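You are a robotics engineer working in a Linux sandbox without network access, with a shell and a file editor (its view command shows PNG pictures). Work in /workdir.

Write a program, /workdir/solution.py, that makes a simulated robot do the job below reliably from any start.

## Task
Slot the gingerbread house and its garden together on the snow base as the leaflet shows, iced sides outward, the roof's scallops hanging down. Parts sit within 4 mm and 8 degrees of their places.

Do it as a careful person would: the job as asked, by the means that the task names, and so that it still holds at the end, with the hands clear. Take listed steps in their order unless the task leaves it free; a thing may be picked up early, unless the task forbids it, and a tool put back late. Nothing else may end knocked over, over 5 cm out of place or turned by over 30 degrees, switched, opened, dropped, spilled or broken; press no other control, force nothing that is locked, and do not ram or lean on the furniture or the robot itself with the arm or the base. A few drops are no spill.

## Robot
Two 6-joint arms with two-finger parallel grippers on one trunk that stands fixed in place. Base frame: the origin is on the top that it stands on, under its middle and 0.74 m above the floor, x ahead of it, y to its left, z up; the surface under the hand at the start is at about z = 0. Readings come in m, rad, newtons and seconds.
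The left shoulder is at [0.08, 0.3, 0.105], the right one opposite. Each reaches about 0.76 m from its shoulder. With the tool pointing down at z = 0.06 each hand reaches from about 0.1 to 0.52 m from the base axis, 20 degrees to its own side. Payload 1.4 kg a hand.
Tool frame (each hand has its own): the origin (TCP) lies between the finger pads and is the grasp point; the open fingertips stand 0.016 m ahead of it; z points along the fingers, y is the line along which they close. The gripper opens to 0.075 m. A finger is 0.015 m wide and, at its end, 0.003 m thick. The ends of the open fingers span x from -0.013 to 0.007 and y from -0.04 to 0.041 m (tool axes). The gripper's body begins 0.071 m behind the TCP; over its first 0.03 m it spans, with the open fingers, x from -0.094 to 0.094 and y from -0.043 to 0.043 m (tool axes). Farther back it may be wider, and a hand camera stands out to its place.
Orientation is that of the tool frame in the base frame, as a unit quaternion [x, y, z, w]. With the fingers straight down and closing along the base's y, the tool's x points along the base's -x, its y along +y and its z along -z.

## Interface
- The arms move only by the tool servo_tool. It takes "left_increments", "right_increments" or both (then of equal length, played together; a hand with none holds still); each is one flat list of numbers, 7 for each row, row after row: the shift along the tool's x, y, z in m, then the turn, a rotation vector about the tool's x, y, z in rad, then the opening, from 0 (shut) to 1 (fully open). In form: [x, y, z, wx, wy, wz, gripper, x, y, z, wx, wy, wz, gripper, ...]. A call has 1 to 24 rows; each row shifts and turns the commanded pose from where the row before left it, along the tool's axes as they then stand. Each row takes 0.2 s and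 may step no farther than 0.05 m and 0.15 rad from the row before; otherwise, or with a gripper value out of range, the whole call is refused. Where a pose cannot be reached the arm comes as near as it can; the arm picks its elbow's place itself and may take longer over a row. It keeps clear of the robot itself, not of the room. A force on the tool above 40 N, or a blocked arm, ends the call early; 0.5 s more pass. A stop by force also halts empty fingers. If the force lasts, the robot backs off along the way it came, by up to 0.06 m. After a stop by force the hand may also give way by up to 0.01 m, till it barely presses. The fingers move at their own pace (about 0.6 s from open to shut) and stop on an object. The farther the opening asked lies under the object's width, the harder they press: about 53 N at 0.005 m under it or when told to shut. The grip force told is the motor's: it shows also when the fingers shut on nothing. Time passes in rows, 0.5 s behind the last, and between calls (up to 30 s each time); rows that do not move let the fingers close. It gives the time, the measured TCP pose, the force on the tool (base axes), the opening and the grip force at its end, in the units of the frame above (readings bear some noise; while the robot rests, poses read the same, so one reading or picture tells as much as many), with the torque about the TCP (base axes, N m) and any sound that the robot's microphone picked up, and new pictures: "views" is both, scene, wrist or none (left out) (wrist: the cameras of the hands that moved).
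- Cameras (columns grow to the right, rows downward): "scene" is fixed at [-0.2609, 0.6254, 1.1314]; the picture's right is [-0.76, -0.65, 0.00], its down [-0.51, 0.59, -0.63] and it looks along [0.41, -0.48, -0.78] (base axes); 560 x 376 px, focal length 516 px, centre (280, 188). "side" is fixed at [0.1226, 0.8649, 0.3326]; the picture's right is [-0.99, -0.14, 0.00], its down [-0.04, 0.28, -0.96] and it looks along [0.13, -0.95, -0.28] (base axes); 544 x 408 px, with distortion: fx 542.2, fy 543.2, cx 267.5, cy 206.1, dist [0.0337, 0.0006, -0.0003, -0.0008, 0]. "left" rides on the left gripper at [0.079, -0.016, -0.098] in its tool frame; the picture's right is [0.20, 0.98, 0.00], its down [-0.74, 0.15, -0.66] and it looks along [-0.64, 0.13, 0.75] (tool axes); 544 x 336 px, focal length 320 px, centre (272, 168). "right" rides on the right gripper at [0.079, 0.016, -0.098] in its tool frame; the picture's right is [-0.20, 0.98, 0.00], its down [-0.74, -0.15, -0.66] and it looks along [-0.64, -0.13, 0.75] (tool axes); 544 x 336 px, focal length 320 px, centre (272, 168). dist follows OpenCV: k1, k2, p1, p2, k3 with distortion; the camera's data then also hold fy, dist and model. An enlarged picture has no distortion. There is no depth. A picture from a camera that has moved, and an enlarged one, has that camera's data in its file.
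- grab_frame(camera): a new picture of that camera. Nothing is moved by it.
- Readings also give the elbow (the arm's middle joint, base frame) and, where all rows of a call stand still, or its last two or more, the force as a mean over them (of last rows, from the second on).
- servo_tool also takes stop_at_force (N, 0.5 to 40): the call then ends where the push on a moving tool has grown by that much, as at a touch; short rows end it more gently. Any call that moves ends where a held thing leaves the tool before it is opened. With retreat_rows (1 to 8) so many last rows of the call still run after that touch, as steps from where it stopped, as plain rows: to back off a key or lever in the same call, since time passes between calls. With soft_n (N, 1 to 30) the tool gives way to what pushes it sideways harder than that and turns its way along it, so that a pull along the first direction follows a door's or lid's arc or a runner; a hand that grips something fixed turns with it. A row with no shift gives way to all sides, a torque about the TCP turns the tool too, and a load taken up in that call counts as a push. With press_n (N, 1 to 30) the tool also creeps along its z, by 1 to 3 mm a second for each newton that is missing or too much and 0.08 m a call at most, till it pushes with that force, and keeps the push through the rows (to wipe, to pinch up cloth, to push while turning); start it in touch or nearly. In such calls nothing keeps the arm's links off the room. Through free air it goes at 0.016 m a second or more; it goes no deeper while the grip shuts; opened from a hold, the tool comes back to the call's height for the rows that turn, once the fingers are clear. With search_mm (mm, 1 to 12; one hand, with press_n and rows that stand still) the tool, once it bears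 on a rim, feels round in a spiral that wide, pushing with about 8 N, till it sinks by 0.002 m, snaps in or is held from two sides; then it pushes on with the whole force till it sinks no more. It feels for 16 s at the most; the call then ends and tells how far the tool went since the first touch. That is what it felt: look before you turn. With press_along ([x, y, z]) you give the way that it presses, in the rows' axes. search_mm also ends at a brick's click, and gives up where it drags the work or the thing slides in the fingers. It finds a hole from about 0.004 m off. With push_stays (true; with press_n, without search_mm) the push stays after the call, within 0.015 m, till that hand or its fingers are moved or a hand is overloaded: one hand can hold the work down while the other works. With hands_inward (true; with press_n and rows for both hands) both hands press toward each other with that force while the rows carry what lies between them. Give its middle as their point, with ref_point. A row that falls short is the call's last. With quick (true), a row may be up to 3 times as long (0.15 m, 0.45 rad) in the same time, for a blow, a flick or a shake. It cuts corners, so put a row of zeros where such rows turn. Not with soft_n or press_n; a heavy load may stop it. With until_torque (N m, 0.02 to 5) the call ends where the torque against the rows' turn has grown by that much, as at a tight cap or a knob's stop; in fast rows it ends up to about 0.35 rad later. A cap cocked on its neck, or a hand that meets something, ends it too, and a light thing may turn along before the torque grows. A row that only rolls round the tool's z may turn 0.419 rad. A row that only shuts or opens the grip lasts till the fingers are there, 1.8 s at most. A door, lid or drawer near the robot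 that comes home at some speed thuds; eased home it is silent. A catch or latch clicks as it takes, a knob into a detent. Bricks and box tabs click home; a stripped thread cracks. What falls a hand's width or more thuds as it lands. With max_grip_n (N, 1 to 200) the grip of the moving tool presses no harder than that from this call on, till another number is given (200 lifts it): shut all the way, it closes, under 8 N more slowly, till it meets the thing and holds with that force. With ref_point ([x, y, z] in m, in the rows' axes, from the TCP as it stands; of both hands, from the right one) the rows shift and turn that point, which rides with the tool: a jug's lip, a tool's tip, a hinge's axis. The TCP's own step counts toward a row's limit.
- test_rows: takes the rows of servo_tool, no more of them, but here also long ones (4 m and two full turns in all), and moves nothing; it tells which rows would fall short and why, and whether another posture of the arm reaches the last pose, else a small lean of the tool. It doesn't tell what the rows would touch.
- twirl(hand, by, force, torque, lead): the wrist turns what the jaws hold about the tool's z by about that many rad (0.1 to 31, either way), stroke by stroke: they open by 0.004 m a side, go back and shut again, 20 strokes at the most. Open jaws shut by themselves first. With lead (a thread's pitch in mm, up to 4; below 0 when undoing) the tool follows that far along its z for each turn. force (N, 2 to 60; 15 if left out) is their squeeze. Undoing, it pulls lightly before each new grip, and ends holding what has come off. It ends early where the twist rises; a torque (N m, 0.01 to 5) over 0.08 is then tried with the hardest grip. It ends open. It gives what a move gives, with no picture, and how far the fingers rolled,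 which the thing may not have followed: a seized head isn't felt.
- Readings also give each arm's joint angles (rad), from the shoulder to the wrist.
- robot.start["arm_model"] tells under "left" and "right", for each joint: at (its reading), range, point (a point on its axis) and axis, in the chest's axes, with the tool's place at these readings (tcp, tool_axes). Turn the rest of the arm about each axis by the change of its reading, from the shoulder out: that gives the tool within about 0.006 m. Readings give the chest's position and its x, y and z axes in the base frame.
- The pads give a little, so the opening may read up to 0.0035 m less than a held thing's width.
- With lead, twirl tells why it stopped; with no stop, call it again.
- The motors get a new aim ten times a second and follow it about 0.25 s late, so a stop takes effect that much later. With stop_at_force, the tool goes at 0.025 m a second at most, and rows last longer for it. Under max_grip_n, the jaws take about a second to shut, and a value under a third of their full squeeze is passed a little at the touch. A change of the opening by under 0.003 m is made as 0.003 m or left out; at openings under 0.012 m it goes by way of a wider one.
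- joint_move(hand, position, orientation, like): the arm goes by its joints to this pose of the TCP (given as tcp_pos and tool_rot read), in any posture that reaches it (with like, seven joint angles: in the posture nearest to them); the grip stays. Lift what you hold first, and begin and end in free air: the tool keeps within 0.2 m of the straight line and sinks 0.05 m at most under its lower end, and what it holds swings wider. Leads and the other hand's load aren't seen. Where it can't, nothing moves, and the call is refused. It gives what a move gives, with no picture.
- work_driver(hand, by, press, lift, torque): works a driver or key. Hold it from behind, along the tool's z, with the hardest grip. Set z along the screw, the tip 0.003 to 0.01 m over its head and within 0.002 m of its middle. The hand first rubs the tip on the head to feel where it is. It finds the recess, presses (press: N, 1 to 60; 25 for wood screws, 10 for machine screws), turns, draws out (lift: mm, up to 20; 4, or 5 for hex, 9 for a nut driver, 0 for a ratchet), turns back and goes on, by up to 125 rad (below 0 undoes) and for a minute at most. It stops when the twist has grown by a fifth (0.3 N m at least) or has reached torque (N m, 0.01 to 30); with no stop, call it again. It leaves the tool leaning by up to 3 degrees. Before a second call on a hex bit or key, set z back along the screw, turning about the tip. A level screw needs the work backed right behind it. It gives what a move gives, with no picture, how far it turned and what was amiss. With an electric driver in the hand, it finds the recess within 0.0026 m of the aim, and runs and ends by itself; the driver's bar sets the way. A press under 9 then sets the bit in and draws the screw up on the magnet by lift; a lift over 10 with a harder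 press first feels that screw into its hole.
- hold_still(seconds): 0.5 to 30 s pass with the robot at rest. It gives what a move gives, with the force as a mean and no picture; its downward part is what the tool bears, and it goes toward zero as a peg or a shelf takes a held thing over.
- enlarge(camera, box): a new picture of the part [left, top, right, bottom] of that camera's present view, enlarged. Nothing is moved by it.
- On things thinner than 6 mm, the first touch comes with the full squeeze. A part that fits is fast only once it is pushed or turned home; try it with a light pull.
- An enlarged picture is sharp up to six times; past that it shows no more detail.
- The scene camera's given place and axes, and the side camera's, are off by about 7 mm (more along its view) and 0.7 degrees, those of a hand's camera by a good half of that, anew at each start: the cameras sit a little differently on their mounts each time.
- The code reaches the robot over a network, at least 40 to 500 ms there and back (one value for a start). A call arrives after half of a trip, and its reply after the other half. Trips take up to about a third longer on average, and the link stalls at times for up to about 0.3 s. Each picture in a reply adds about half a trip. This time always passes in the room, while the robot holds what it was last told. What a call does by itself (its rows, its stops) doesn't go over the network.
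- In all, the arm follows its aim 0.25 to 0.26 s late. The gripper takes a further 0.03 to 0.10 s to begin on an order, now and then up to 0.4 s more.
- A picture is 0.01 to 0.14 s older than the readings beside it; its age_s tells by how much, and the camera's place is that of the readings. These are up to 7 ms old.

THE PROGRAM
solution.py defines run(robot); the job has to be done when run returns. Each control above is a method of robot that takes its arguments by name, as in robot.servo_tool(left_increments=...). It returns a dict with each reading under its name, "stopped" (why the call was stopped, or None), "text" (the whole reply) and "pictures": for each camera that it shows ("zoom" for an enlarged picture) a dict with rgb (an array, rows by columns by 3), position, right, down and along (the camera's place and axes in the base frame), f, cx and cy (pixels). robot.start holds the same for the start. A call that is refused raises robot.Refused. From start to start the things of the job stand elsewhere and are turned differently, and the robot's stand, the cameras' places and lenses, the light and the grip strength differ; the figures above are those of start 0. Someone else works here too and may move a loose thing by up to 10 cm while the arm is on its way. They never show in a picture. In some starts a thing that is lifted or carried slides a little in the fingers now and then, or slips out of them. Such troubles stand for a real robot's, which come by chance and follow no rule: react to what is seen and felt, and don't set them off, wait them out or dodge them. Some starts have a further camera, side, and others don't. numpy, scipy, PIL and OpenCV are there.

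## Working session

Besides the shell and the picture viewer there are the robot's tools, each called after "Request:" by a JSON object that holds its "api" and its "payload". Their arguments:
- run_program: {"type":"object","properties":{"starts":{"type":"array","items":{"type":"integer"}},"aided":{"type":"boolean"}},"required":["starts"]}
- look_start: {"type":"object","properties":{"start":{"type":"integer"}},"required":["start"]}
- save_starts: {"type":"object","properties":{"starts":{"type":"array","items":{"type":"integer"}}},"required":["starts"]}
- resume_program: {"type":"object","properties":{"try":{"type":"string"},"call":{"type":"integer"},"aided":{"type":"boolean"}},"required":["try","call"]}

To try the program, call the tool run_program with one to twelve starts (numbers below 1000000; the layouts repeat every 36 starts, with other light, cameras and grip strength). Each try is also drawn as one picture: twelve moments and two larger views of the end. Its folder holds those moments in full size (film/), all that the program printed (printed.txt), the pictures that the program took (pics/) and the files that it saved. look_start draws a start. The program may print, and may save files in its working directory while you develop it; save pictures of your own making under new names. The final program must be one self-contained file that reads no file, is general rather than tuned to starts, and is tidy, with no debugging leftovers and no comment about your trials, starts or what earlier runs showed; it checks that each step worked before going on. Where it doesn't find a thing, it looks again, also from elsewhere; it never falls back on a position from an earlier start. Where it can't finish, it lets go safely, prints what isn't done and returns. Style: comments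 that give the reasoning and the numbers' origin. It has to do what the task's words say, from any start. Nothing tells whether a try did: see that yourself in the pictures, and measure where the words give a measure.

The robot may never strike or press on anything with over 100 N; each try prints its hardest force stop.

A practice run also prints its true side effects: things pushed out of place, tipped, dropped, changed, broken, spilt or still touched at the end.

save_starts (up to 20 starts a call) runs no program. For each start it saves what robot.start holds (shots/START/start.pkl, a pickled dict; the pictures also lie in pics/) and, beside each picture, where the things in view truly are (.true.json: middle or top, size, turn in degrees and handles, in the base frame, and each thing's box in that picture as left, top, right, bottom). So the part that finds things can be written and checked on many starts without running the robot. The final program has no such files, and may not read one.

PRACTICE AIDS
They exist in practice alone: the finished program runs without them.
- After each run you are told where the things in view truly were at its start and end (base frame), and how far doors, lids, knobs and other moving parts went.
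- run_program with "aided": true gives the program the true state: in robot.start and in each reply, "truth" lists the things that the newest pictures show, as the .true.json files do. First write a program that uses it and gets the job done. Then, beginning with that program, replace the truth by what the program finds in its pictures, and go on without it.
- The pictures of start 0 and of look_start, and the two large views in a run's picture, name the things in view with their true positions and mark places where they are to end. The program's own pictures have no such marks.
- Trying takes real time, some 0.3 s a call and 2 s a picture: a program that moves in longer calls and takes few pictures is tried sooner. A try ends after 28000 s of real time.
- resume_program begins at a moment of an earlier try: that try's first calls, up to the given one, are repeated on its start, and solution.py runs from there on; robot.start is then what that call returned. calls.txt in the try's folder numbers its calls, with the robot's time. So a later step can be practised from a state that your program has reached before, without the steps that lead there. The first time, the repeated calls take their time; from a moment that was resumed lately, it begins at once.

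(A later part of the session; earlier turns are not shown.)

```bash
cd /workdir/dev; sed -n 250,460p job.py; cat plan.py
```

```text
        """Carries the held part over its place and brings the other hand's camera to watch from the side.
        If the part shows badly from there, or this is done `again`, chance picks another side."""
        arm, goal, skin = leg.arm, place.goal(), SKINS[place.kind]
        tool = goal @ inv(arm.seat)
        blockers = self.needs(arm, [tool, arm.withdrawn(tool, leg.back)])
        self.park(arm.partner, blockers)
        self.travel(arm, arm.joints(shift(0, 0, place.rise) @ tool))
        sight = goal[:3, 3] - (tool @ arm.eye)[:3, 3]
        aside = np.array([sight[1], -sight[0], 0]) / np.hypot(*sight[:2])
        foot = move(shift(0, 0, place.entry + 0.004) @ goal, skin[skin[:, 2] < 0.001])
        for chance in (0.4 * again, 0.4, 0.6):
            facings = np.array([aside, -aside]) + (0, 0, 0.6) + RANDOM.uniform(-1, 1, (2, 3)) * chance + (0, 0, chance)
            self.watch(arm.partner, foot[::len(foot) // 8 + 1], facings, blockers)
            if self.look(arm, place, 0.002) > 0.4:
                return

    @staticmethod
    def misses(arm, place):
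        """How far the tips of the held part are beside their places, and how far above them."""
        tips = TIPS[place.kind]
        x, y, z = (move(arm.tool() @ arm.seat, tips) - move(place.goal(), tips)).T
        return np.hypot(x, y), z

    @staticmethod
    def above(arm, place, height):
        """The tool's pose that holds the part at this height over its place."""
        return shift(0, 0, height) @ place.goal() @ inv(arm.seat)

    def insert(self, arm, place):
        """Gets the held part into its slot. It won't slide in from the rim, so a miss means a new aim."""
        entry = place.entry
        for _ in range(4):
            with suppress(Stopped):
                hover = self.above(arm, place, entry + 0.007)
                arm.slide(hover)
                arm.settle(hover, arm.seat[:3, 3], 0.002, 3)
                arm.relax()
                for _ in range(2):
                    self.look(arm, place)
                    arm.align(self.above(arm, place, entry), move(arm.seat, TIPS[place.kind]), 0.0004)
                arm.dip(self.misses(arm, place)[1].max() - max(entry - 0.006, -0.001), arm.seat[:3, 3])
                self.look(arm, place, touching=True)
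                aside, heights = self.misses(arm, place)
                # Being lower than the rim proves the aim. Without a slot, the aim itself has to be seen.
                if heights.max() < max(entry - 0.0015, place.near) and (entry or aside.max() < 0.0017) and self.lower(arm, place):
                    return True
        arm.slide(self.above(arm, place, place.rise))
        return False

    def lower(self, arm, place):
        """Takes the part nearly home, in stages that are too short to press hard if it catches."""
        last = np.inf
        while (heights := self.misses(arm, place)[1]).max() > place.near:
            if heights.max() > last - 0.001:
                return False
            last = heights.max()
            arm.slide(self.above(arm, place, max(heights.min() - 0.011, 0.001)), 0.002)
            self.look(arm, place, touching=True)
        return True

    def deliver(self, leg):
        """Puts the held part in its place. If that fails it goes back where it came from, or to a rest."""
        arm, part = leg.arm, leg.part
        symmetries = GRASPS[part.name].symmetries
        for count, place in enumerate((leg.place, leg.place, leg.origin, leg.origin, *self.rests(part)[:3])):
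            with suppress(Stopped):
                costs = grasp_costs(arm, place.goal() @ symmetries @ inv(arm.seat), leg.back, leg.opening, place,
                                    self.fixtures(part), strict=False)
                if np.isfinite(costs.min()):
                    arm.seat = arm.seat @ inv(symmetries[costs.argmin()])
                    self.bring(leg, place, count > 0)
                    if self.insert(arm, place):
                        return place
        # The last resort is to lower it till it nearly touches whatever is below.
        poses = shift(np.outer(np.arange(0, 0.4, 0.002), (0, 0, -1))) @ arm.tool()
        q = arm.joints(poses)
        q = q[np.cumprod(slack(q) > 0) > 0]
        arm.slide(poses[np.cumprod(clearance(arm, q[1:], arm.opening, self.obstacles(arm), arm.load()) > 0.001).sum()])
        raise Stopped('the part could not be put anywhere')

    def carry(self, leg):
        """Carries out a leg, and tells where the part was put."""
        with self.holding(leg):
            self.lift(leg)
            place = self.deliver(leg)
        leg.part.T = place.goal()
        return place

    def inspect(self, arm, place):
        """Sees where a part has come to rest, with both cameras as they stand, and from closer if that isn't convincing."""
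        part = place.part
        share = self.fit(self.pictures(arm, move(part.T, SKINS[part.name])), Tie(part, None, part.T, SEATED), place.ties())
        for seen in [place] + place.carriers:
            seen.seen = seen.part.T
        if share < SEEN or not place.holds(part):
            self.confirm(place)

    def confirm(self, place):
        """Takes a second opinion. A part that was felt to go in counts as placed unless the pictures speak against it."""
        part, self.snapshots = place.part, []
        self.study(part.name, part.T)
        part.T = place.goal() if place.holds(part) else part.T
        if self.polish(Tie(part, None, part.T, SEATED), self.snapshots) > SEEN:
            place.seen = part.T
            place.part = part if place.holds(part) else None
        elif self.likeness(part, self.snapshots) < -0.05:
            place.part = None
            raise Lost(part)
        else:
            part.T = place.seen = place.goal()

    @contextmanager
    def trying(self, step):
        """Tells of a step that fails, and lets the work go on."""
        try:
            yield
        except Lost as lost:
            part, self.snapshots = lost.args[0], []
            print(f'{step}: the {part.name} is not where it should be')
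            self.lost.append(part)
        except (Stopped, self.robot.Refused, ValueError) as trouble:  # the last comes from a fit that breaks down
            print(f'{step}: {trouble}')

    def fill(self, place):
        """A place takes one to three legs if all goes well; the others are for what goes wrong."""
        failures = 0
        for _ in range(8):
            failures += 1
            with self.trying(place.name):
                leg = self.next_leg(place, 0.5 * max(failures - 2, 0))
                if not leg:
                    print(f'{place.name}: no part was found that a hand can take there')
                    return
                end = self.carry(leg)
                if end is place:
                    place.part, place.seen = leg.part, leg.part.T
                    self.inspect(leg.arm, place)
                elif end is leg.place:
                    failures -= 1
            if place.part or failures > 4:
                return

    def review(self):
        """Looks at the work from all round, since a later step may have upset an earlier one."""
        self.snapshots = []
        corners = np.array([(0.24, -0.05, 0.03), (0.24, 0.1, 0.03), (0.45, 0.025, 0.16)])
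        for arm in self.arms.values():
            self.park(arm.partner)
            for facing in ((-1, 0.4 * SIDE[arm.hand], 1), (0.1, SIDE[arm.hand], 0.9)):
                self.snapshot(arm, corners, [facing], (0.27, 0.4))
        overview = self.snapshots
        for place in self.places:
            if part := place.part:
                with self.trying(place.name):
                    share = self.polish(Tie(part, None, part.T, NUDGED), overview)
                    if not place.holds(part) or share < SEEN and self.likeness(part, overview) < -0.05:
                        self.confirm(place)
                    place.seen = part.T

    def straighten(self, place):
        """The gables have play in the walls, and stay leaning once their load is off their feet. The ridge, gripped
        where it is and drawn back along its length, takes them along. Tells whether that was called for."""
        ridge = place.part
        if not ridge or abs((ridge.T - place.T)[0, 3]) < 0.0025:
            return False
        leg = self.plan(ridge, Place(place.name, place.kind, place.T, 0), [], 0)[1]
        if not leg:
            raise NoWay('no hand can get at the ridge')
        with self.holding(leg):
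            upright = shift((place.T - ridge.T)[0, 3], 0, 0) @ leg.arm.tool()
            leg.arm.slide(upright, 0.001)
            leg.arm.settle(upright, np.zeros(3), 0.001, 3)
        for rider in self.places:
            if rider.part and place in rider.carriers:
                rider.part.T = rider.goal()
        return True

    def is_open(self, place):
        """Whether a place is empty, all that it needs is there, and nothing has been built on it."""
        built_on = any(other.part and place in other.needs for other in self.places)
        return not place.part and not built_on and all(need.part for need in place.needs)

    def build(self):
        self.wake()
        with self.trying('survey'):
            self.survey()
        ridge, = (place for place in self.places if place.kind == 'ridge')
        for rounds_left in (3, 2, 1, 0):
            for place in self.places:
                if self.is_open(place):
                    self.fill(place)
            with self.trying('review'):
                self.review()
                if rounds_left and self.straighten(ridge):
                    continue
                if not any(map(self.is_open, self.places)):
                    return


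def run(robot):
    builder = Builder(robot)
    with builder.trying('start'):
        builder.build()
        for arm in builder.arms.values():
            with builder.trying('parking'):
                builder.park(arm)
    undone = [place.name for place in builder.places if not (place.part and place.holds(place.part, place.T))]
    print('Not done: ' + ', '.join(undone) if undone else 'The house and its garden stand.')
from arm import *
from scipy.sparse.csgraph import dijkstra
from scipy.spatial.distance import cdist
#--
# ---------------------------------------------------------------------------------------------------------------
# Planning: clearances, routes and grasps.
# ---------------------------------------------------------------------------------------------------------------
RANDOM = np.random.default_rng(0)  # shared, so that a second try goes another way
LEEWAY = 0.014  # the open fingers are this much wider than what they are to take
LEVERS = np.array([0.42, 0.42, 0.38, 0.28, 0.22, 0.13])  # about how far (m) the hand's outermost bits go per rad


class Balls:
    """An arm that stands still, as an obstacle for the other."""

    def __init__(self, middles, radii):
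        self.middles, self.radii = middles, radii
        self.corners = np.vstack([middles - radii[:, None], middles + radii[:, None]])

    def distance(self, points, within):
        result = np.full(len(points), np.inf)
        large = self.radii > 0.02
        for group in (large, ~large):
            middles, radii = self.middles[group], self.radii[group]
            rows = (np.maximum(middles.min(0) - points, points - middles.max(0)).max(1) < within + radii.max()).nonzero()[0]
            for chunk in np.array_split(rows, len(rows) // 20000 + 1):
                result[chunk] = np.minimum(result[chunk], (cdist(points[chunk], middles) - radii).min(1, initial=np.inf))
        return result


def gaps(points, radii, things, most=0.02):
    """The least gap, up to `most`, between the things and each set of balls (the last two axes of `points`)."""
    flat, radii = points.reshape(-1, 3), np.broadcast_to(radii, points.shape[:-1]).ravel()
    within, gap = radii + most, np.full(len(flat), float(most))
    lows, highs = (flat - within[:, None]).T.copy(), (flat + within[:, None]).T.copy()
    for thing in things:
        box = move(thing.T, thing.shape.corners)
        near = ((lows < box.max(0)[:, None]) & (highs > box.min(0)[:, None])).all(0).nonzero()[0]
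        if len(near):
            gap[near] = np.minimum(gap[near], thing.shape.distance(move(inv(thing.T), flat[near]), within[near]) - radii[near])
    return gap.reshape(points.shape[:-1]).min(-1)


def clearance(arm, q, opening, things, load=None, most=0.02, sway=0.0):
    """The least gap for each row of joint angles. `load`: points in the tool's frame that ride along."""
    if not len(q):
        return np.zeros(0)
    points, radii = arm.balls(q, opening, sway)
    if load is not None:
        points, radii = np.concatenate([points, move(arm.frames(q)[:, 6], load)], 1), np.r_[radii, np.zeros(len(load))]
    # The first five balls are the arm's own foot and upper arm, which the hand may swing into.
    hand = np.r_[len(LINK_BALLS):len(LINK_BALLS) + 16, len(LINK_BALLS) + 16:len(radii):5]
    own = np.linalg.norm(points[:, hand, None] - points[:, None, :5], axis=3) - radii[hand, None] - radii[:5]
    return np.minimum(gaps(points[:, 2:], radii[2:], things, most), own.min((1, 2)))


def span(a, b):
    return np.linalg.norm((b - a) * LEVERS, axis=-1)


def route(arm, goal, things, load, margin=0.012):
    """Corners of a short free way in joint space, or None. Edges of a random map are tested only when they are wanted."""
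    def gap(q):
        return clearance(arm, q, arm.opening, things, load, margin + 0.001)
    ends = np.array([arm.q, goal])
    end_gaps = gap(ends)
    end_gaps -= 0.001 + 0.25 * np.abs(end_gaps)
    # Most ways go up, across and down, so each map has the ends raised by the shoulder, and drawn in by the elbow.
    lifts = np.array([(0, -up, bend * up, -0.5 * bend * up, 0, 0) for up in (0.07, 0.15, 0.3, 0.5, 0.8) for bend in (0, 0.7)])
    # Short ways are tried first. A large map has too many of those, so small ones are drawn again and again.
    for count in (0, *[25] * 6, *[60] * 6):
        nodes = ends[0] + RANDOM.uniform(-0.1, 1.1, (count, 1)) * (ends[1] - ends[0])
        nodes += RANDOM.standard_normal((count, 6)) * RANDOM.uniform(0.02, 0.16, (count, 1)) / np.maximum(LEVERS, 0.25)
        nodes[:, 1] -= RANDOM.uniform(0, 0.5, count)
        nodes = np.vstack([*(ends[:, None] + lifts * (RANDOM.uniform(0.5, 1.3, lifts.shape) if count else 1)), nodes])
        nodes = nodes[slack(nodes) > 0.06]
        nodes = np.vstack([ends, nodes[gap(nodes) > margin]])
        cost = span(nodes[:, None], nodes) + 0.03
        free = np.zeros(cost.shape, bool)
        for _ in range(150):
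            length, previous = dijkstra(cost, indices=0, return_predecessors=True)
            if np.isinf(length[1]):
                break
            way = [1]
            while way[0]:
                way.insert(0, previous[way[0]])
            for i, j in zip(way, way[1:]):
                if not free[i, j]:
                    q = np.linspace(nodes[i], nodes[j], int(cost[i, j] / 0.009))
                    # An end may be tighter than the margin; the way has to widen from there.
                    wanted = np.minimum(margin, (end_gaps + 0.06 * span(q[:, None], ends)).min(1))
                    if (gap(q) < wanted).any():
                        cost[i, j] = cost[j, i] = np.inf
                        break
                    free[i, j] = free[j, i] = True
            else:
                return nodes[way]
    return None


class Grasps:
    """All ways to hold a kind of part. `poses[k, c]` is the tool in the part's frame for grasp c, turned by the part's
    k-th symmetry. `cost` favours a grip over the part's middle, where a push from below doesn't swivel it."""

    def __init__(self, kind):
        shape = SHAPES[kind]
        self.symmetries = turn(2, np.arange(0, 2 * np.pi - 0.01, 2 * np.pi / dict(stick=24, gumdrop=24, chimney=4, ridge=2).get(kind, 1)))
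        across_x, across_z = turn(2, np.pi / 2), turn(0, np.pi / 2)
        # A pinch: its middle (mm), a turn that brings y to its direction, its width, how far (mm) ahead of the TCP, a cost.
        if kind == 'stick':
            pinches = [((0, 0, z), np.eye(4), 10, ahead, abs(z - 42) / 60) for z in (26, 34, 42, 50) for ahead in (6, 12)]
        elif kind == 'gumdrop':
            pinches = [((0, 0, z), np.eye(4), 18, ahead, 0.0) for z in (9, 12) for ahead in (9, 13)]
        elif kind == 'chimney':
            pinches = [((0, 0, z), np.eye(4), 20, ahead, 0.0) for z in (14, 20, 26) for ahead in (7, 12)]
        elif kind == 'ridge':
            pinches = [((x, 0, 4), np.eye(4), 36, ahead, abs(x) / 40 + (ahead > 9) / 3) for x in range(-60, 61, 10) for ahead in (8, 13)]
            pinches += [((x, y, 4), across_z, 8, 11, 2 + abs(x) / 40) for x in (-67, 67) for y in (-10, 0, 10)]
        else:
            grid = np.stack(np.meshgrid(np.arange(-66, 67, 6), np.arange(6, 118, 6)), -1).reshape(-1, 2)
            inside = -outside(shape.solids[0][0] * 1000, grid)
            pinches = [((0, -u, v), across_x, 7, 7, abs(u) / 30 + max(0, 9 - deep) / 4)
                       for (u, v), deep in zip(grid, inside) if deep > 4.9]
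        rolls = (turn(1, np.radians(np.arange(0, 360, 15)))[:, None] @ turn(2, np.array([0, np.pi]))).reshape(-1, 4, 4)
        poses = np.concatenate([shift(np.array(p) / 1000) @ axis @ rolls @ shift(0, 0, -ahead / 1000) for p, axis, _, ahead, _ in pinches])
        width, ahead, cost = (np.repeat([pinch[k] for pinch in pinches], len(rolls)) for k in (2, 3, 4))
        # How far the part reaches back between the fingers: the hand has to back off that much to come free.
        back = -move(inv(poses), SKINS[kind])
        depth = np.where((back[..., 0] > -0.012) & (back[..., 0] < 0.03 + np.maximum(back[..., 2], 0)), back[..., 2], -1).max(1)
        keep = (depth < 0.05) & (back[..., 2].max(1) < 0.075)
        self.poses, self.width, self.back = self.symmetries[:, None] @ poses[keep], width[keep] / 1000, depth[keep] + 0.026
        self.cost = cost[keep] + np.maximum(depth[keep] - 0.015, 0) * 25
        self.opening = self.width + LEEWAY


def grasp_costs(arm, tools, back, opening, place, things, strict=True):
    """What it costs this arm to take or leave a part at each pose of its tool (inf: it can't). The part is to go
    straight up out of the place, and the open hand straight back. A plan is `strict`, to leave room for an uneven grip."""
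    there, withdrawn, risen = q = arm.joints(np.array([tools, arm.withdrawn(tools, back), shift(0, 0, place.rise) @ tools]))
    room = slack(q).min(0)
    cost = np.where(room > (0.05 if strict else 0.02), 8 * np.maximum(0.2 - room, 0) + 0.4 * (1 + tools[..., 2, 2]), np.inf)
    for width in np.unique(opening):
        for step, shut in ((there, 0), (there, LEEWAY), (withdrawn, 0), ((there + withdrawn) / 2, 0), (risen, LEEWAY)):
            rows = np.isfinite(cost) & (opening == width)
            gap = clearance(arm, step[rows], width - shut, things, most=0.008)
            cost[rows] += np.where(gap > (0.001 if strict else 0), (0.008 - gap) ** 2 * 25000, np.inf)
        # The hand tilts by up to 3 degrees while it aims, so near the house its back is better off with more room.
        rows = np.isfinite(cost) & (opening == width) & (place.name not in ('origin', 'rest'))
        cost[rows] += 300 * (0.005 - clearance(arm, there[rows], width - LEEWAY, things, most=0.005, sway=0.055))
    # Nothing should stand between the hand camera and the fingers.
    rows = np.isfinite(cost)
    sight = move(tools[rows], np.outer(np.arange(0.1, 0.8, 0.04), arm.eye[:3, 3]))
    cost[rows] += gaps(sight, np.zeros(1), things, most=0.003) < 0.002
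    return cost
```

```bash
cd /workdir/dev; cat dbg.py; cat x_full.py; cat x.py; cat build.py; cat lg.sh
```

```text
from job import *
#--
import pickle,time,os,sys,traceback,copy
np.set_printoptions(precision=1,suppress=True,linewidth=220)
LOG=[];NF=[0];T0=time.time()
def say(*a):
    with open('log.txt','a') as f: print('[%d %.0f]'%(CALLS[0],time.time()-T0),*a,file=f)
CALLS=[0];MARK=[0];LIMIT=[330,5400]
class Cap(BaseException): pass
class Rec:
    def __init__(s,robot): s.r=robot;s.start=robot.start;s.Refused=robot.Refused;s.last=None
    def __getattr__(s,n):
        if n.startswith('__'): raise AttributeError(n)
        def f(**k):
            CALLS[0]+=1
            if CALLS[0]-MARK[0]>LIMIT[0] or time.time()-T0>LIMIT[1]: raise Cap()
            r=getattr(s.r,n)(**k);s.last=r
            LOG.append((CALLS[0],n,k,{a:b for a,b in r.items() if a!='pictures'}))
            if r.get('stopped') or 'sound' in r['text'] or 'heard' in r['text']: say('REPLY',r.get('stopped'),[l for l in r['text'].splitlines() if 'sound' in l or 'heard' in l])
            return r
        return f
def overlay(fit,k=0,scale=1.5):
    p=fit.probes[k];v=p.view
    im=cv2.resize(np.ascontiguousarray(v.rgb[:,:,::-1]),None,fx=scale,fy=scale,interpolation=cv2.INTER_CUBIC)
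    if len(p.px):
        at=p.linearise([])[0];found,score=p.peaks(at,1.0)
        good=(score>0.65)&(np.abs(found-at)<1.2)
        for q,g in zip(p.px+p.normal*at[:,None],good):
            cv2.circle(im,tuple(np.rint(((q+0.5)*scale-0.5)*16).astype(int)),14,(0,255,0) if g else (255,0,255),-1,cv2.LINE_AA,4)
    return im
def dump(obj,name):
    class P(pickle.Pickler):
        def persistent_id(s,o):
            if isinstance(o,Rec) or type(o).__name__=='FakeRobot': return 'robot'
            for k,v in NAMED.items():
                if o is v: return k
        def reducer_override(s,o):
            if type(o) is View: return (_mkview,({k:v for k,v in o.__dict__.items() if k not in('log','mount')},),{'mount':o.mount})
            return NotImplemented
    with open(name,'wb') as f: P(f).dump(obj)
def _mkview(d):
    v=View.__new__(View);v.__dict__.update(d);v.log=np.log(v.rgb.astype(np.float32)+12);return v
NAMED={**{'S_'+k:v for k,v in SHAPES.items()},'POLE':POLE,'ROOM':ROOM,**{'L%d'%k:v for k,v in LINK_SHAPES.items()},**{'c_'+c.__name__:c for c in(Thing,View,Tie,Shape,Arm,Cell,Grasps,Balls,Builder,Place,Leg)},'BLANKET':BLANKET,'mk':_mkview}
def load(name,robot):
    class U(pickle.Unpickler):
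        def persistent_load(s,k): return robot if k=='robot' else NAMED[k]
    with open(name,'rb') as f: o=U(f).load()
    for c in o:
        if isinstance(c,Cell): c.arms['left'].partner,c.arms['right'].partner=c.arms['right'],c.arms['left']
    return o
_fit=Cell.fit;FITS=[]
_run=Fit.run
def run_(s): FITS.append(s);return _run(s)
Fit.run=run_
SAVE=[True]
def save_fit(f,n):
    if not SAVE[0]: return
    ims=[overlay(f,i,1.0) for i in range(len(f.probes))];H=max(i.shape[0] for i in ims)
    cv2.imwrite('f%03d.jpg'%n,np.hstack([np.pad(i,((0,H-i.shape[0]),(0,0),(0,0))) for i in ims]))
def fit_(self,views,focus=None,*a,**k):
    NF[0]+=1
    if SAVE[0]: dump((self,views,(focus,)+a,k),'f%03d.pkl'%NF[0])
    self.scenery();before={arm.hand:arm.tool() for arm in self.arms.values()};seats={h:x.seat for h,x in self.arms.items()}
    del FITS[:];t=time.time();r=_fit(self,views,focus,*a,**k)
    f=FITS[-1] if len(FITS)>1 and abs(FITS[-1].support(focus.thing)-r)<1e-9 else FITS[0]
    s='fit %d %.1fs x%d%s share %.2f'%(NF[0],time.time()-t,len(FITS),'W' if f is not FITS[0] else '',r)
    for v in views: s+=' | %s f%.0f %.2f d%s'%(v.mount.name,v.f,f.support(view=v),twist(inv(before[v.mount.name])@v.mount.T)*1e3 if v.mount.name in before else '')
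    for th in f.free:
        if th.name in SHAPES: s+='\n      %s %.2f at %s sd %s'%(th.name,f.support(th),show(th.T),np.sqrt(np.diag(f.spread(th)))*1e3)
    for h,x in self.arms.items():
        if x.held:
            d=twist(x.seat@inv(seats[h]))*1e3;s+=' seat d%s'%d
            if np.linalg.norm(d[:3])>2.5 or abs(d[4])>50: say('SEATJUMP',NF[0],d,'share %.2f'%r)
    say(s);save_fit(f,NF[0])
    return r
_polish=Cell.polish
def polish_(self,focus,snaps):
    NF[0]+=1;del FITS[:];r=_polish(self,focus,snaps)
    f=FITS[-1] if len(FITS)>1 and abs(FITS[-1].support(focus.thing)-r)<1e-9 else FITS[0]
    say('polish',NF[0],focus.thing.name,'%.2f'%r,'x%d'%len(FITS),show(focus.thing.T));save_fit(f,NF[0]);return r
def show(T): return '%s %s'%(T[:3,3]*1e3,Rot.from_matrix(T[:3,:3]).as_euler('xyz',degrees=True))
def install(): Cell.fit=fit_;Cell.polish=polish_
def checkpoint(obj,tag):
    dump((CALLS[0],obj),'c_%s.pkl'%tag);say('CHECKPOINT',tag,'call',CALLS[0])
def resume(path,robot):
    n,obj=load(path,robot);MARK[0]=CALLS[0]=n;return obj
def onethread():
    import ctypes,warnings,resource
    warnings.showwarning=lambda m,c,f,l,*a: say('WARN',m,l)
    say({k:v for k,v in os.environ.items() if 'THREAD' in k},os.cpu_count())
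    cv2.setNumThreads(1)
        lib=ctypes.CDLL(path)
        for n in ('scipy_openblas_set_num_threads64_','scipy_openblas_set_num_threads','openblas_set_num_threads64_','openblas_set_num_threads'):
            if hasattr(lib,n): getattr(lib,n)(1)
_print=print
def print(*a,**k):
    if 'file' not in k: say('PRINT',*a)
    _print(*a,**k)
def guarded(main):
    def run(robot):
        install();onethread()
        try: main(Rec(robot))
        except Cap: say('CAP');print('CAP')
        except Exception: say(traceback.format_exc());print(traceback.format_exc()[-600:])
        say('END cpu %.0f'%time.process_time())
        pickle.dump(LOG,open('calls.pkl','wb'))
    return run

def trace(cls,*names):
    for n in names:
        def wrap(f,n=n):
            def g(self,*a,**k):
                c=CALLS[0]
                try: r=f(self,*a,**k)
                except Exception as e:
                    say('  !',n,type(e).__name__,[getattr(x,'name',x) for x in e.args],traceback.format_exc() if isinstance(e,ValueError) else '');raise
                arm=self if isinstance(self,Arm) else a[0] if a and isinstance(a[0],Arm) else a[0].arm if a and isinstance(a[0],Leg) else None
                t=''
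                if arm is not None:
                    t=arm.hand+' tcp '+show(arm.tool())+' open %.1f F%.1f'%(arm.opening*1e3,arm.squeeze)
                    if arm.held and PLACE:
                        P=arm.tool()@arm.seat;G=PLACE[0].goal();tips=TIPS[PLACE[0].kind]
                        t=arm.hand[0]+' tips %s rot %s F%.1f f%s'%(np.array2string(((move(P,tips)-move(G,tips))*1e3).ravel()),np.degrees(twist(P@inv(G))[3:]),arm.squeeze,arm.force)
                elif a and isinstance(a[0],Thing): t=a[0].name+' '+show(a[0].T)
                elif a and isinstance(a[0],Place): t=a[0].name+' '+(show(a[0].part.T) if a[0].part else 'EMPTY')
                out='' if r is None or isinstance(r,(dict,Fit,View)) else r.name if isinstance(r,Place) else '%.2f'%r if isinstance(r,float) else r
                if n=='spot': out='%.2f %s'%(r[0],show(r[1]));t=a[0].name
                if isinstance(r,Leg): out='%s %s -> %s grasp %s w%.0f'%(r.arm.hand,show(r.part.T),r.place.name+' '+show(r.place.T),show(r.grasp),r.width*1e3)
                say('  >',n,'(%d)'%(CALLS[0]-c),t,out)
                return r
            return g
        setattr(cls,n,wrap(getattr(cls,n)))
PLACE=[]
def full_trace():
    trace(Builder,'next_leg','approach','take','look','bring','insert','deliver','inspect','confirm','fill','spot','find','likeness','review','straighten','lift')
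    trace(Arm,'pinch','dip')
    s0=Arm.slide
    def slide(s,T,*a):
        r=s0(s,T,*a);m=np.linalg.norm((s.tool()-T)[:3,3])
        if m>.004: say('SLIDEMISS %.1f'%(m*1e3),s.hand,s.held and s.held.name,s.force)
        return r
    Arm.slide=slide
    b0=Builder.bring
    def bring(s,leg,place,*a): PLACE[:]=[place];return b0(s,leg,place,*a)
    Builder.bring=bring
    c0=Builder.carry
    def carry(s,leg): del PLACE[:];return c0(s,leg)
    Builder.carry=carry
    f0=Builder.fill
    def fill(s,place):
        MARK[0]=CALLS[0];say('=====',place.name);checkpoint((s,),'%02d'%s.places.index(place));return f0(s,place)
    Builder.fill=fill
from dbg import *
#--
full_trace()
run=guarded(run)
from dbg import *
#--
LIMIT[0]=5000
def main(robot):
    b=Builder(robot);b.wake();b.survey();arm=b.arms['right']
    T=at(420,-345,32)@DOWN
    arm.open_to(.045);b.travel(arm,arm.joints(arm.withdrawn(T,.045)));b.fit([b.picture('right')]);arm.slide(T);arm.settle(T,np.zeros(3));arm.relax()
    def rows(*a,still=False):
        r=robot.servo_tool(right_increments=[float(v) for k,mm in enumerate(a) for v in (0,0,0 if still else .0002*(-1)**k*(1 if k<len(a)//2*2 else 0),0,0,0,mm/75)])
        return r['right_opening']*1e3,r['right_finger_force']
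    rows(20,20,still=True);arm.read(robot.last);arm.command=arm.measured;arm.relax
    W=28.0
    def series(name,f,n=14): print(name,' '.join(f(k) for k in range(n)))
    def s1(k,far=14,under=.8):
        p,_=rows(W+far+.3*(k%3),still=True);aim=p+round(W-under-p);o,F=rows(aim+.1,aim+1.4);return '%.0f'%F
    series('cur',s1,30)
    series('far30',lambda k:s1(k,30),30)
    series('near5',lambda k:s1(k,5),30)
    def s2(k,far):
        p,_=rows(W+far+.3*(k%3),still=True);a=W-.08*k+.3;o,F=rows(a,a);return '%.1f>%.1f/%.0f'%(a,o,F)
    series('single14',lambda k:s2(k,14),24)
    series('single4',lambda k:s2(k,4),24)
    rows(45,still=True)
run=guarded(main)
import sys,re
mods=['kin','shape','vision','model','arm','plan','cell','job']+sys.argv[1:]
head='''from contextlib import contextmanager, suppress

import cv2
import numpy as np
from scipy.sparse.csgraph import dijkstra
from scipy.spatial.distance import cdist
from scipy.spatial.transform import Rotation as Rot
'''
out=head
for m in mods:
    s=open(f'/workdir/dev/{m}.py').read()
    out+='\n\n'+s.split('#--\n',1)[1].strip('\n')+'\n'
open('/workdir/solution.py','w').write(out)
print(len(out.splitlines()),'lines')
#!/bin/bash
# usage: lg.sh rundir from to [extra grep -v pattern] -> condensed log between calls
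awk -F'[][ ]' -v a=${2:-0} -v b=${3:-99999} '/^\[[0-9]/{n=$2} n>=a&&n<=b' /workdir/runs/$1*/log.txt | grep -v "^      \|\] fit\|CHECKP\|! next_leg\|> fill\|> deliver${4:+\|$4}" | sed -E 's/ +/ /g; s/\[ /[/g; s/ \]/]/g; s/ EMPTY//; s/^\[([0-9]+) [0-9]+\]/\1/' | cut -c1-150
```

```bash
cd /workdir/dev; cat kin.py; cat model.py
```

```text
import cv2
import numpy as np
from scipy.spatial.transform import Rotation as Rot
#--
# ---------------------------------------------------------------------------------------------------------------
# Poses (4 x 4 matrices, also in stacks) and the arm's kinematics. The link lengths are those of arm_model.
# ---------------------------------------------------------------------------------------------------------------
SIDE = {'left': 1, 'right': -1}
DOWN = np.diag([-1.0, 1.0, -1.0, 1.0])  # the tool pointing down and closing along y
LOW = np.array([-2.583, -1.536, 0.035, -1.536, 0.035, -2.059])
HIGH = np.array([3.019, 2.059, 3.054, 1.536, 3.107, 2.059])
UPPER_ARM, FOREARM, WRIST, HAND = 0.264, np.array([0.245, 0, 0.06]), 0.074, np.array([-0.044, 0, -0.1663])


def shift(x, y=None, z=None):
    p = np.asarray(x if y is None else (x, y, z), float)
    T = np.tile(np.eye(4), p.shape[:-1] + (1, 1))
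    T[..., :3, 3] = p
    return T


def turn(axis, angle):
    """A turn about x (0), y (1) or z (2)."""
    T = np.tile(np.eye(4), np.shape(angle) + (1, 1))
    i, j = (axis + 1) % 3, (axis + 2) % 3
    T[..., i, i] = T[..., j, j] = np.cos(angle)
    T[..., j, i] = np.sin(angle)
    T[..., i, j] = -T[..., j, i]
    return T


def pose(R, p=(0, 0, 0)):
    T = shift(p)
    T[:3, :3] = R
    return T


def inv(T):
    out = np.array(T)
    out[..., :3, :3] = np.swapaxes(T[..., :3, :3], -1, -2)
    out[..., :3, 3:] = -out[..., :3, :3] @ T[..., :3, 3:]
    return out


def move(T, points):
    moved = np.asarray(points, float) @ np.swapaxes(T[..., :3, :3], -1, -2)
    return moved + (T[..., :3, 3] if np.ndim(points) == 1 else T[..., None, :3, 3])


def screw(v):
    """The pose for a shift v[:3] and a rotation vector v[3:]."""
    return pose(cv2.Rodrigues(np.array(v[3:], float))[0], v[:3])


def twist(T):
    return np.concatenate([T[:3, 3], Rot.from_matrix(T[:3, :3]).as_rotvec()])


def adjoint(T):
    R = T[:3, :3]
    return np.block([[R, np.cross(T[:3, 3], R.T).T], [np.zeros((3, 3)), R]])


def about(point, T):
    """The turn T, made about a point."""
    return shift(point) @ T @ shift(-np.asarray(point))


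def between(A, B, count):
    """Poses after A up to B, on a straight line and turning evenly."""
    step = twist(inv(A) @ B)
    return np.array([A @ screw(step * k / count) for k in range(1, count + 1)])


def links(hand, q):
    """The frames of the six joints and of the tool, in the robot's frame."""
    s, q = SIDE[hand], np.moveaxis(np.asarray(q, float), -1, 0)
    frames = [shift(0.06, 0.3 * s, 0.105) @ turn(2, -s * q[0])]
    for step in (shift(0.02, 0, 0) @ turn(1, q[1]), shift(0, 0, UPPER_ARM) @ turn(1, q[2] - np.pi / 2),
                 shift(FOREARM) @ turn(1, q[3] - np.pi / 2), shift(0, 0, -WRIST) @ turn(0, s * (q[4] - np.pi / 2)),
                 turn(2, s * q[5]), shift(HAND) @ DOWN):
        frames.append(frames[-1] @ step)
    return np.stack(frames, -3)


def joint_axes(hand, frames):
    s = SIDE[hand]
    return frames[range(6), :3, (2, 1, 1, 1, 0, 2)] * np.array([-s, 1, 1, 1, s, s])[:, None]


def inverse_kinematics(hand, T):
    """Joint angles for tool poses in the robot's frame, with the elbow up; nan where the arm is too short."""
    s, R = SIDE[hand], (T @ DOWN)[..., :3, :3]
    wrist = T[..., :3, 3] - R @ HAND - (0.06, 0.3 * s, 0.105)
    azimuth = np.arctan2(wrist[..., 1], wrist[..., 0])
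    M = turn(2, -azimuth)[..., :3, :3] @ R
    pitch, roll = np.arctan2(M[..., 0, 2], M[..., 2, 2]), np.arctan2(M[..., 1, 0], M[..., 1, 1])
    out = np.hypot(wrist[..., 0], wrist[..., 1]) - 0.02 + WRIST * np.sin(pitch)
    up = wrist[..., 2] + WRIST * np.cos(pitch)
    reach = np.hypot(out, up)
    cosine = (reach ** 2 + UPPER_ARM ** 2 - FOREARM @ FOREARM) / (2 * reach * UPPER_ARM)
    q2 = np.arctan2(out, up) - np.arccos(np.where(np.abs(cosine) <= 1, cosine, np.nan))
    q3 = np.arctan2(FOREARM[2], FOREARM[0]) + np.pi / 2 - q2 - np.arctan2(up - UPPER_ARM * np.cos(q2), out - UPPER_ARM * np.sin(q2))
    return np.stack([-s * azimuth, q2, q3, pitch + np.pi - q2 - q3,
                     np.pi / 2 - s * np.arcsin(np.clip(M[..., 1, 2], -1, 1)), s * roll], -1)


def slack(q):
    """How far the joints are from their nearest stop. A nearly straight elbow counts as one, as it is weak, and so does
    a wrist over the arm's foot, where a small step of the tool would swing the whole arm round."""
    forearm = q[..., 1] + q[..., 2] - np.pi / 2
    out = (0.02 + UPPER_ARM * np.sin(q[..., 1]) + FOREARM[0] * np.cos(forearm) + FOREARM[2] * np.sin(forearm)
           + WRIST * np.cos(forearm + q[..., 3]))
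    room = np.min([np.minimum(q - LOW, HIGH - q).min(-1), q[..., 2] - 0.55, 5 * (out - 0.04)], 0)
    return np.nan_to_num(room, nan=-1.0)
from vision import *
#--
# ---------------------------------------------------------------------------------------------------------------
# The kit. Sizes are in mm, measured in enlarged pictures. The kit's frame has z = 0 on the table, x toward the
# leaflet and y to the left. A flat part's frame has its origin in the middle of its foot, z up, the icing toward -x.
# ---------------------------------------------------------------------------------------------------------------
FRONT = np.array([[0, 0, -1.0], [-1, 0, 0], [0, 1, 0]])  # (right, up, out of the iced side) in a part's frame
HOUSE_X, HOUSE_Y, SNOW_Z, SLOT_Z, MAT_Z, RACK_Z = 395, 25, 27, 17, 9, 12
SLOPE, LUG, SHOULDER = 114.8, 62.1, 106.3  # a gable's slope is |u| + v = SLOPE, from the lug up to the shoulder


def at(x, y, z, yaw=0.0):
    return shift(np.array([x, y, z]) / 1000) @ turn(2, np.radians(yaw))


def plate(outline, *piping, colour='icing'):
    shape = Shape().prism([outline], -3.5, 3.5, 'ginger', FRONT, bevel=0.45)
    for points in piping:
        shape.line(np.array(points, float), 3.9, 2.0, colour, FRONT)
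    return shape.done()


def gable(*piping):
    half = [(38.7, 0), (40.7, 2), (40.7, 32), (49.3, 32), (49.3, 2), (51.3, 0), (65, 0), (65, 45.3), (73.6, 54), (68.6, 59),
            (LUG, SLOPE - LUG), (SLOPE - SHOULDER, SHOULDER), (5, SHOULDER), (5, 115.5), (2.5, 118)]
    wave = np.array([(9, 101), (14, 93.5), (20, 90), (25, 82.5), (30.5, 79.5), (35.5, 72), (41, 69), (46.5, 60.5), (52, 57.5)])
    return plate(mirrored(half), wave, wave * (-1, 1), *piping)


def ridge_strip():
    shape = Shape().prism([rect(-75, 75, -18, 18)] + [rect(x - 4.5, x + 4.5, -5.8, 5.8) for x in (-52, 52)], 0, 8, 'ginger')
    for x in (-31, 31):
        shape.prism([circle(x, 0, 12.3, 16), circle(x, 0, 9.7, 16)], 8, 14, 'icing')
    return shape.prism([rect(-13.5, 13.5, -13.5, 13.5), rect(-10.7, 10.7, -10.7, 10.7)], 8, 14, 'icing').done()


def snow_base():
    slots = [(x, HOUSE_Y + side * y, a, b) for side in (-1, 1)
             for x, y, a, b in ((HOUSE_X, 45, 70.8, 4.25), (288, 72, 4.25, 10.8), (238, 60, 4.25, 30.8), (302, 26, 5.75, 5.75))]
    holes = [circle(x, y, a) if a == b else rect(x - a, x + a, y - b, y + b) for x, y, a, b in slots]
    shape = Shape().prism([rect(220, 480, -85, 135)] + holes, MAT_Z, SNOW_Z, 'snow', inside='hollow')
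    for x, y, a, b in slots:
        shape.face(np.c_[rect(x - a, x + a, y - b, y + b), np.full(4, SLOT_Z)], 'hollow')
        rim = rect(x - a - 2.0, x + a + 2.0, y - b - 2.0, y + b + 2.0)
        shape.line(np.vstack([rim, rim[:1]]), SNOW_Z + 0.1, 1.5, 'rim')
    for k in range(5):
        shape.patch(circle(236 + 21 * k, HOUSE_Y - 4 * (-1) ** k, 8, 16), SNOW_Z + 0.25, 'dot')
    return shape.done()


# Racks: middle, half length, half length of the slot.
RACKS = ([(x, 250, 84, 76.7) for x in (240, 310, 390, 465)] + [(x, -200, 84, 76.7) for x in (400, 475)]
         + [(320, y, 38, 11.8) for y in (-155, -240)] + [(240, y, 38, 31.7) for y in (-155, -245)])


def board():
    shape = Shape().box(210, 500, -395, 445, 0, 8, 'wood').box(214, 496, -391, 441, 8, MAT_Z, 'mat')
    for x, y, length, slot in RACKS:
        hole = rect(x - 4.3, x + 4.3, y - slot, y + slot)
        shape.prism([rect(x - 12, x + 12, y - length, y + length), hole], MAT_Z, 21, 'wood')
        shape.face(np.c_[hole, np.full(4, RACK_Z)], 'wood')
    shape.prism([rect(367, 473, -359, -331)] + [circle(x, -345, 5.75) for x in (385, 455)], MAT_Z, 27, 'wood')
    for x in (260, 340):
        shape.box(x - 5, x + 5, 367, 417, MAT_Z, 19, 'wood')
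    return shape.done()


SHAPES = dict(
    wall=plate(mirrored([(70, 0), (70, 70), (58.3, 70), (56.3, 68), (56.3, 40), (47.7, 40), (47.7, 68), (45.7, 70)]),
               *[[(u + d, 26), (u + d, 50)] for u in (-22, 22) for d in (-11, 0, 11)],
               *[[(u - 11, v), (u + 11, v)] for u in (-22, 22) for v in (26, 38, 50)]),
    door=gable(np.vstack([[(16, 2)], circle(0, 36.4, 16, 9, 0, np.pi), [(-16, 2)]])),
    window=gable(circle(0, 50.5, 16, 17, 0, 2 * np.pi), [(-16, 50.5), (16, 50.5)], [(0, 34.5), (0, 66.5)]),
    roof=plate(rect(-75, 75, 0, 66), *[circle(u, 63.2 - 13.5 * row, 9.2, 5, np.pi, 2 * np.pi) for row in range(4)
                                       for u in np.arange(-54 - 9 * (row % 2), 64, 18)]),
    tree=plate(mirrored([(10, 0), (10, 17), (27, 17), (12, 37), (21, 37), (7, 55), (13.5, 55), (0, 76)]),
               [(0, 69), (-7, 58), (7, 49), (-14, 40), (12, 30), (-19, 20)], colour='green'),
    man=plate(mirrored([(10, 0), (10, 12), (16, 13), (18, 19), (11, 31), (11, 37), (22, 36), (25, 41), (22, 46), (5.5, 49),
                        *circle(0, 59, 10, 6, -0.9, np.pi / 2).round(2)]), [(-19, 36), (-19, 44)], [(19, 36), (19, 44)]),
    fence=plate(mirrored([(30, 0), (30, 30), (24, 36), (18, 30), (12, 36), (6, 30), (0, 36)]),
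                *[[(u, 14), (u, 32)] for u in range(-24, 25, 12)]),
    ridge=ridge_strip(),
    stick=Shape().lathe([(3.8, 0), (5, 1.3), (5, 58.7), (3.8, 60)], 'icing').done(),
    gumdrop=Shape().lathe([(7.5, 0), (8.9, 1.5), (8.9, 12), (6, 19.5), (1.5, 20.7)], 'red').done(),
    chimney=Shape().prism([rect(-9.9, 9.9, -9.9, 9.9)], 0, 30.3, 'cocoa').prism([rect(-9.9, 9.9, -9.9, 9.9)], 30.3, 36, 'icing', bevel=0.9).done(),
    base=snow_base(), board=board())
SKINS = {kind: SHAPES[kind].skin() for kind in SHAPES if kind not in ('base', 'board')}

RACKED = [('wall', at(240, 250, RACK_Z)), ('wall', at(310, 250, RACK_Z)), ('roof', at(390, 250, RACK_Z)),
          ('roof', at(465, 250, RACK_Z)), ('door', at(400, -200, RACK_Z)), ('window', at(475, -200, RACK_Z)),
          ('tree', at(320, -155, RACK_Z)), ('man', at(320, -240, RACK_Z)), ('fence', at(240, -155, RACK_Z)),
          ('fence', at(240, -245, RACK_Z)), ('ridge', at(300, 392, 19)), ('stick', at(385, -345, RACK_Z)),
          ('stick', at(455, -345, RACK_Z))]
SWEETS = ('gumdrop', 'gumdrop', 'chimney')  # these are strewn about

# A map of the table (m), and the height of the bare kit on it.
GRID = np.stack(np.meshgrid(np.arange(0.07, 0.58, 0.002), np.arange(-0.5, 0.53, 0.002), indexing='ij'), -1)
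GROUND = np.max([(outside(loop, GRID.reshape(-1, 2)) < 0) * top for kind in ('base', 'board')
                 for loop, bottom, top, frame in SHAPES[kind].solids], 0).reshape(GRID.shape[:2])


def grounded(poses, points):
    """The poses, each lowered or raised till these points of a part just touch the ground."""
    points = move(poses, points)
    cells = np.clip(np.rint((points[..., :2] - GRID[0, 0]) / 0.002).astype(int), 0, np.array(GROUND.shape) - 1)
    return shift(np.outer((GROUND[cells[..., 0], cells[..., 1]] - points[..., 2]).max(1), (0, 0, 1))) @ poses


def camera_mount(hand):
    """The hand camera's pose in the tool's frame, from the robot's data sheet."""
    s = SIDE[hand]
    axes = np.array([(0.2 * s, 0.98, 0), (-0.74, 0.15 * s, -0.66), (-0.64, 0.13 * s, 0.75)]).T
    return pose(Rot.from_matrix(axes).as_matrix(), (0.079, -0.016 * s, -0.098))


# A finger is a wedge, fitted to its outline in the hand camera. Rows: z, x from, x to, y from, y to (tool's frame).
FINGER = np.array([(-54, -78, 6.5, 3.2, 25.3), (-45, -61.4, 6.5, 2.9, 21.1), (-30, -45, 6.6, 1.8, 14.5), (-16, -32.1, 6.8, 0.8, 8.2),
                   (-4, -21, 6.6, 0, 5.6), (6, -11.9, 6.8, -0.3, 3.7), (14, -4, 6.6, -0.3, 2.3), (16, -3.5, 5.3, 0.3, 1.9)])


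def finger(side):
    rings = [np.array([(x1, y0, z), (x1, y1, z), (x0, min(y0 + 3, y1), z), (x0, y0, z)])[::side] * (1, side, 1)
             for z, x0, x1, y0, y1 in FINGER]
    return Shape().loft(rings, 'finger', -1).box(-97, 7, *sorted((side * 3.2, side * 26)), -70, -54, 'unknown', False).done()


FINGERS = {side: finger(side) for side in (1, -1)}

# What the arms must keep off: table, back wall, right wall, its foam panel, the cabinet, and the room that the leaflet
# may take (it leans back by 23 degrees or more and stands up to 50 mm to either side).
UPRIGHT = np.array([[1, 0, 0], [0, 0, -1], [0, 1, 0]])  # the frame of an outline in x and z
ROOM = (Shape().box(-50, 720, -505, 540, -100, 0, 'table').box(725, 900, -700, 900, 0, 900, 'unknown')
        .box(-200, 900, -700, -545, 0, 900, 'unknown').box(-200, 260, -700, -495, 0, 900, 'unknown')
        .box(290, 900, 580, 900, 0, 205, 'unknown')
        .prism([[(515, 0), (760, 0), (760, 290), (638, 290)]], -310, 240, 'unknown', UPRIGHT).done())
# The camera pole, in the robot's frame.
POLE = (Shape().box(-45, 45, -45, 45, 0, 70, 'unknown')
        .prism([[(-25, 0), (25, 0), (-42, 500), (-92, 500)]], -25, 25, 'unknown', UPRIGHT).done())
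```

```bash
cd /workdir/dev; cp x.py x_grip056.py; cp x_full.py x.py; python3 build.py dbg x; cp -r /workdir/dev /workdir/dev_ctx10_backup; grep -n "=====\|PRINT\|END\|REPLY" /workdir/runs/054_start2/log.txt | cut -c1-200; echo; grep -n "=====\|PRINT\|END\|REPLY" /workdir/runs/054_start6/log.txt | cut -c1-200; echo; grep -n "=====\|PRINT\|END\|REPLY" /workdir/runs/054_start7/log.txt | cut -c1-200
```

```text
2215 lines
14:[42 53] ===== left wall
76:[123 242] ===== right wall
108:[177 332] ===== window gable
114:[184 348] PRINT window gable: the part has moved
277:[345 625] PRINT window gable: the part could not be put anywhere
292:[366 649] PRINT window gable: the window is not where it should be
378:[509 1036] PRINT CAP
379:[509 1036] END cpu 183

14:[41 51] ===== left wall
67:[116 217] ===== right wall
106:[182 337] ===== window gable
196:[290 528] ===== door gable
263:[354 654] ===== left roof
333:[454 868] ===== right roof
376:[496 946] ===== ridge
424:[544 1033] ===== back gumdrop
488:[630 1195] ===== front gumdrop
495:[640 1219] PRINT front gumdrop: out of reach
524:[680 1281] PRINT front gumdrop: out of reach
527:[682 1288] PRINT front gumdrop: out of reach
530:[684 1296] PRINT front gumdrop: out of reach
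539:[693 1310] PRINT front gumdrop: the hand is held up
541:[693 1310] ===== chimney
579:[747 1396] ===== left stick
611:[808 1521] ===== right stick
642:[849 1600] ===== tree
676:[910 1728] ===== man
711:[963 1823] ===== left fence
721:[977 1847] PRINT left fence: the hand is held up
752:[1033 1954] ===== right fence
808:[1096 2065] ===== front gumdrop
815:[1104 2088] PRINT front gumdrop: out of reach
818:[1106 2097] PRINT front gumdrop: out of reach
821:[1108 2105] PRINT front gumdrop: out of reach
824:[1110 2113] PRINT front gumdrop: out of reach
827:[1112 2122] PRINT front gumdrop: out of reach
851:[1129 2150] ===== front gumdrop
855:[1135 2172] PRINT front gumdrop: out of reach
963:[1279 2404] PRINT The house and its garden stand.
964:[1279 2404] END cpu 273

14:[42 52] ===== left wall
68:[111 213] ===== right wall
103:[156 289] ===== window gable
226:[288 513] ===== door gable
295:[356 617] ===== left roof
364:[444 794] ===== right roof
407:[489 882] ===== ridge
410:[489 883] PRINT ridge: no part was found that a hand can take there
412:[489 883] ===== left stick
448:[546 966] ===== right stick
481:[589 1038] ===== tree
518:[643 1121] ===== man
549:[684 1189] ===== left fence
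585:[735 1265] ===== right fence
639:[808 1385] ===== ridge
642:[808 1386] PRINT ridge: no part was found that a hand can take there
662:[828 1425] ===== ridge
665:[828 1426] PRINT ridge: no part was found that a hand can take there
685:[848 1463] ===== ridge
688:[848 1465] PRINT ridge: no part was found that a hand can take there
707:[869 1509] PRINT Not done: ridge, back gumdrop, front gumdrop, chimney
708:[869 1509] END cpu 166
```

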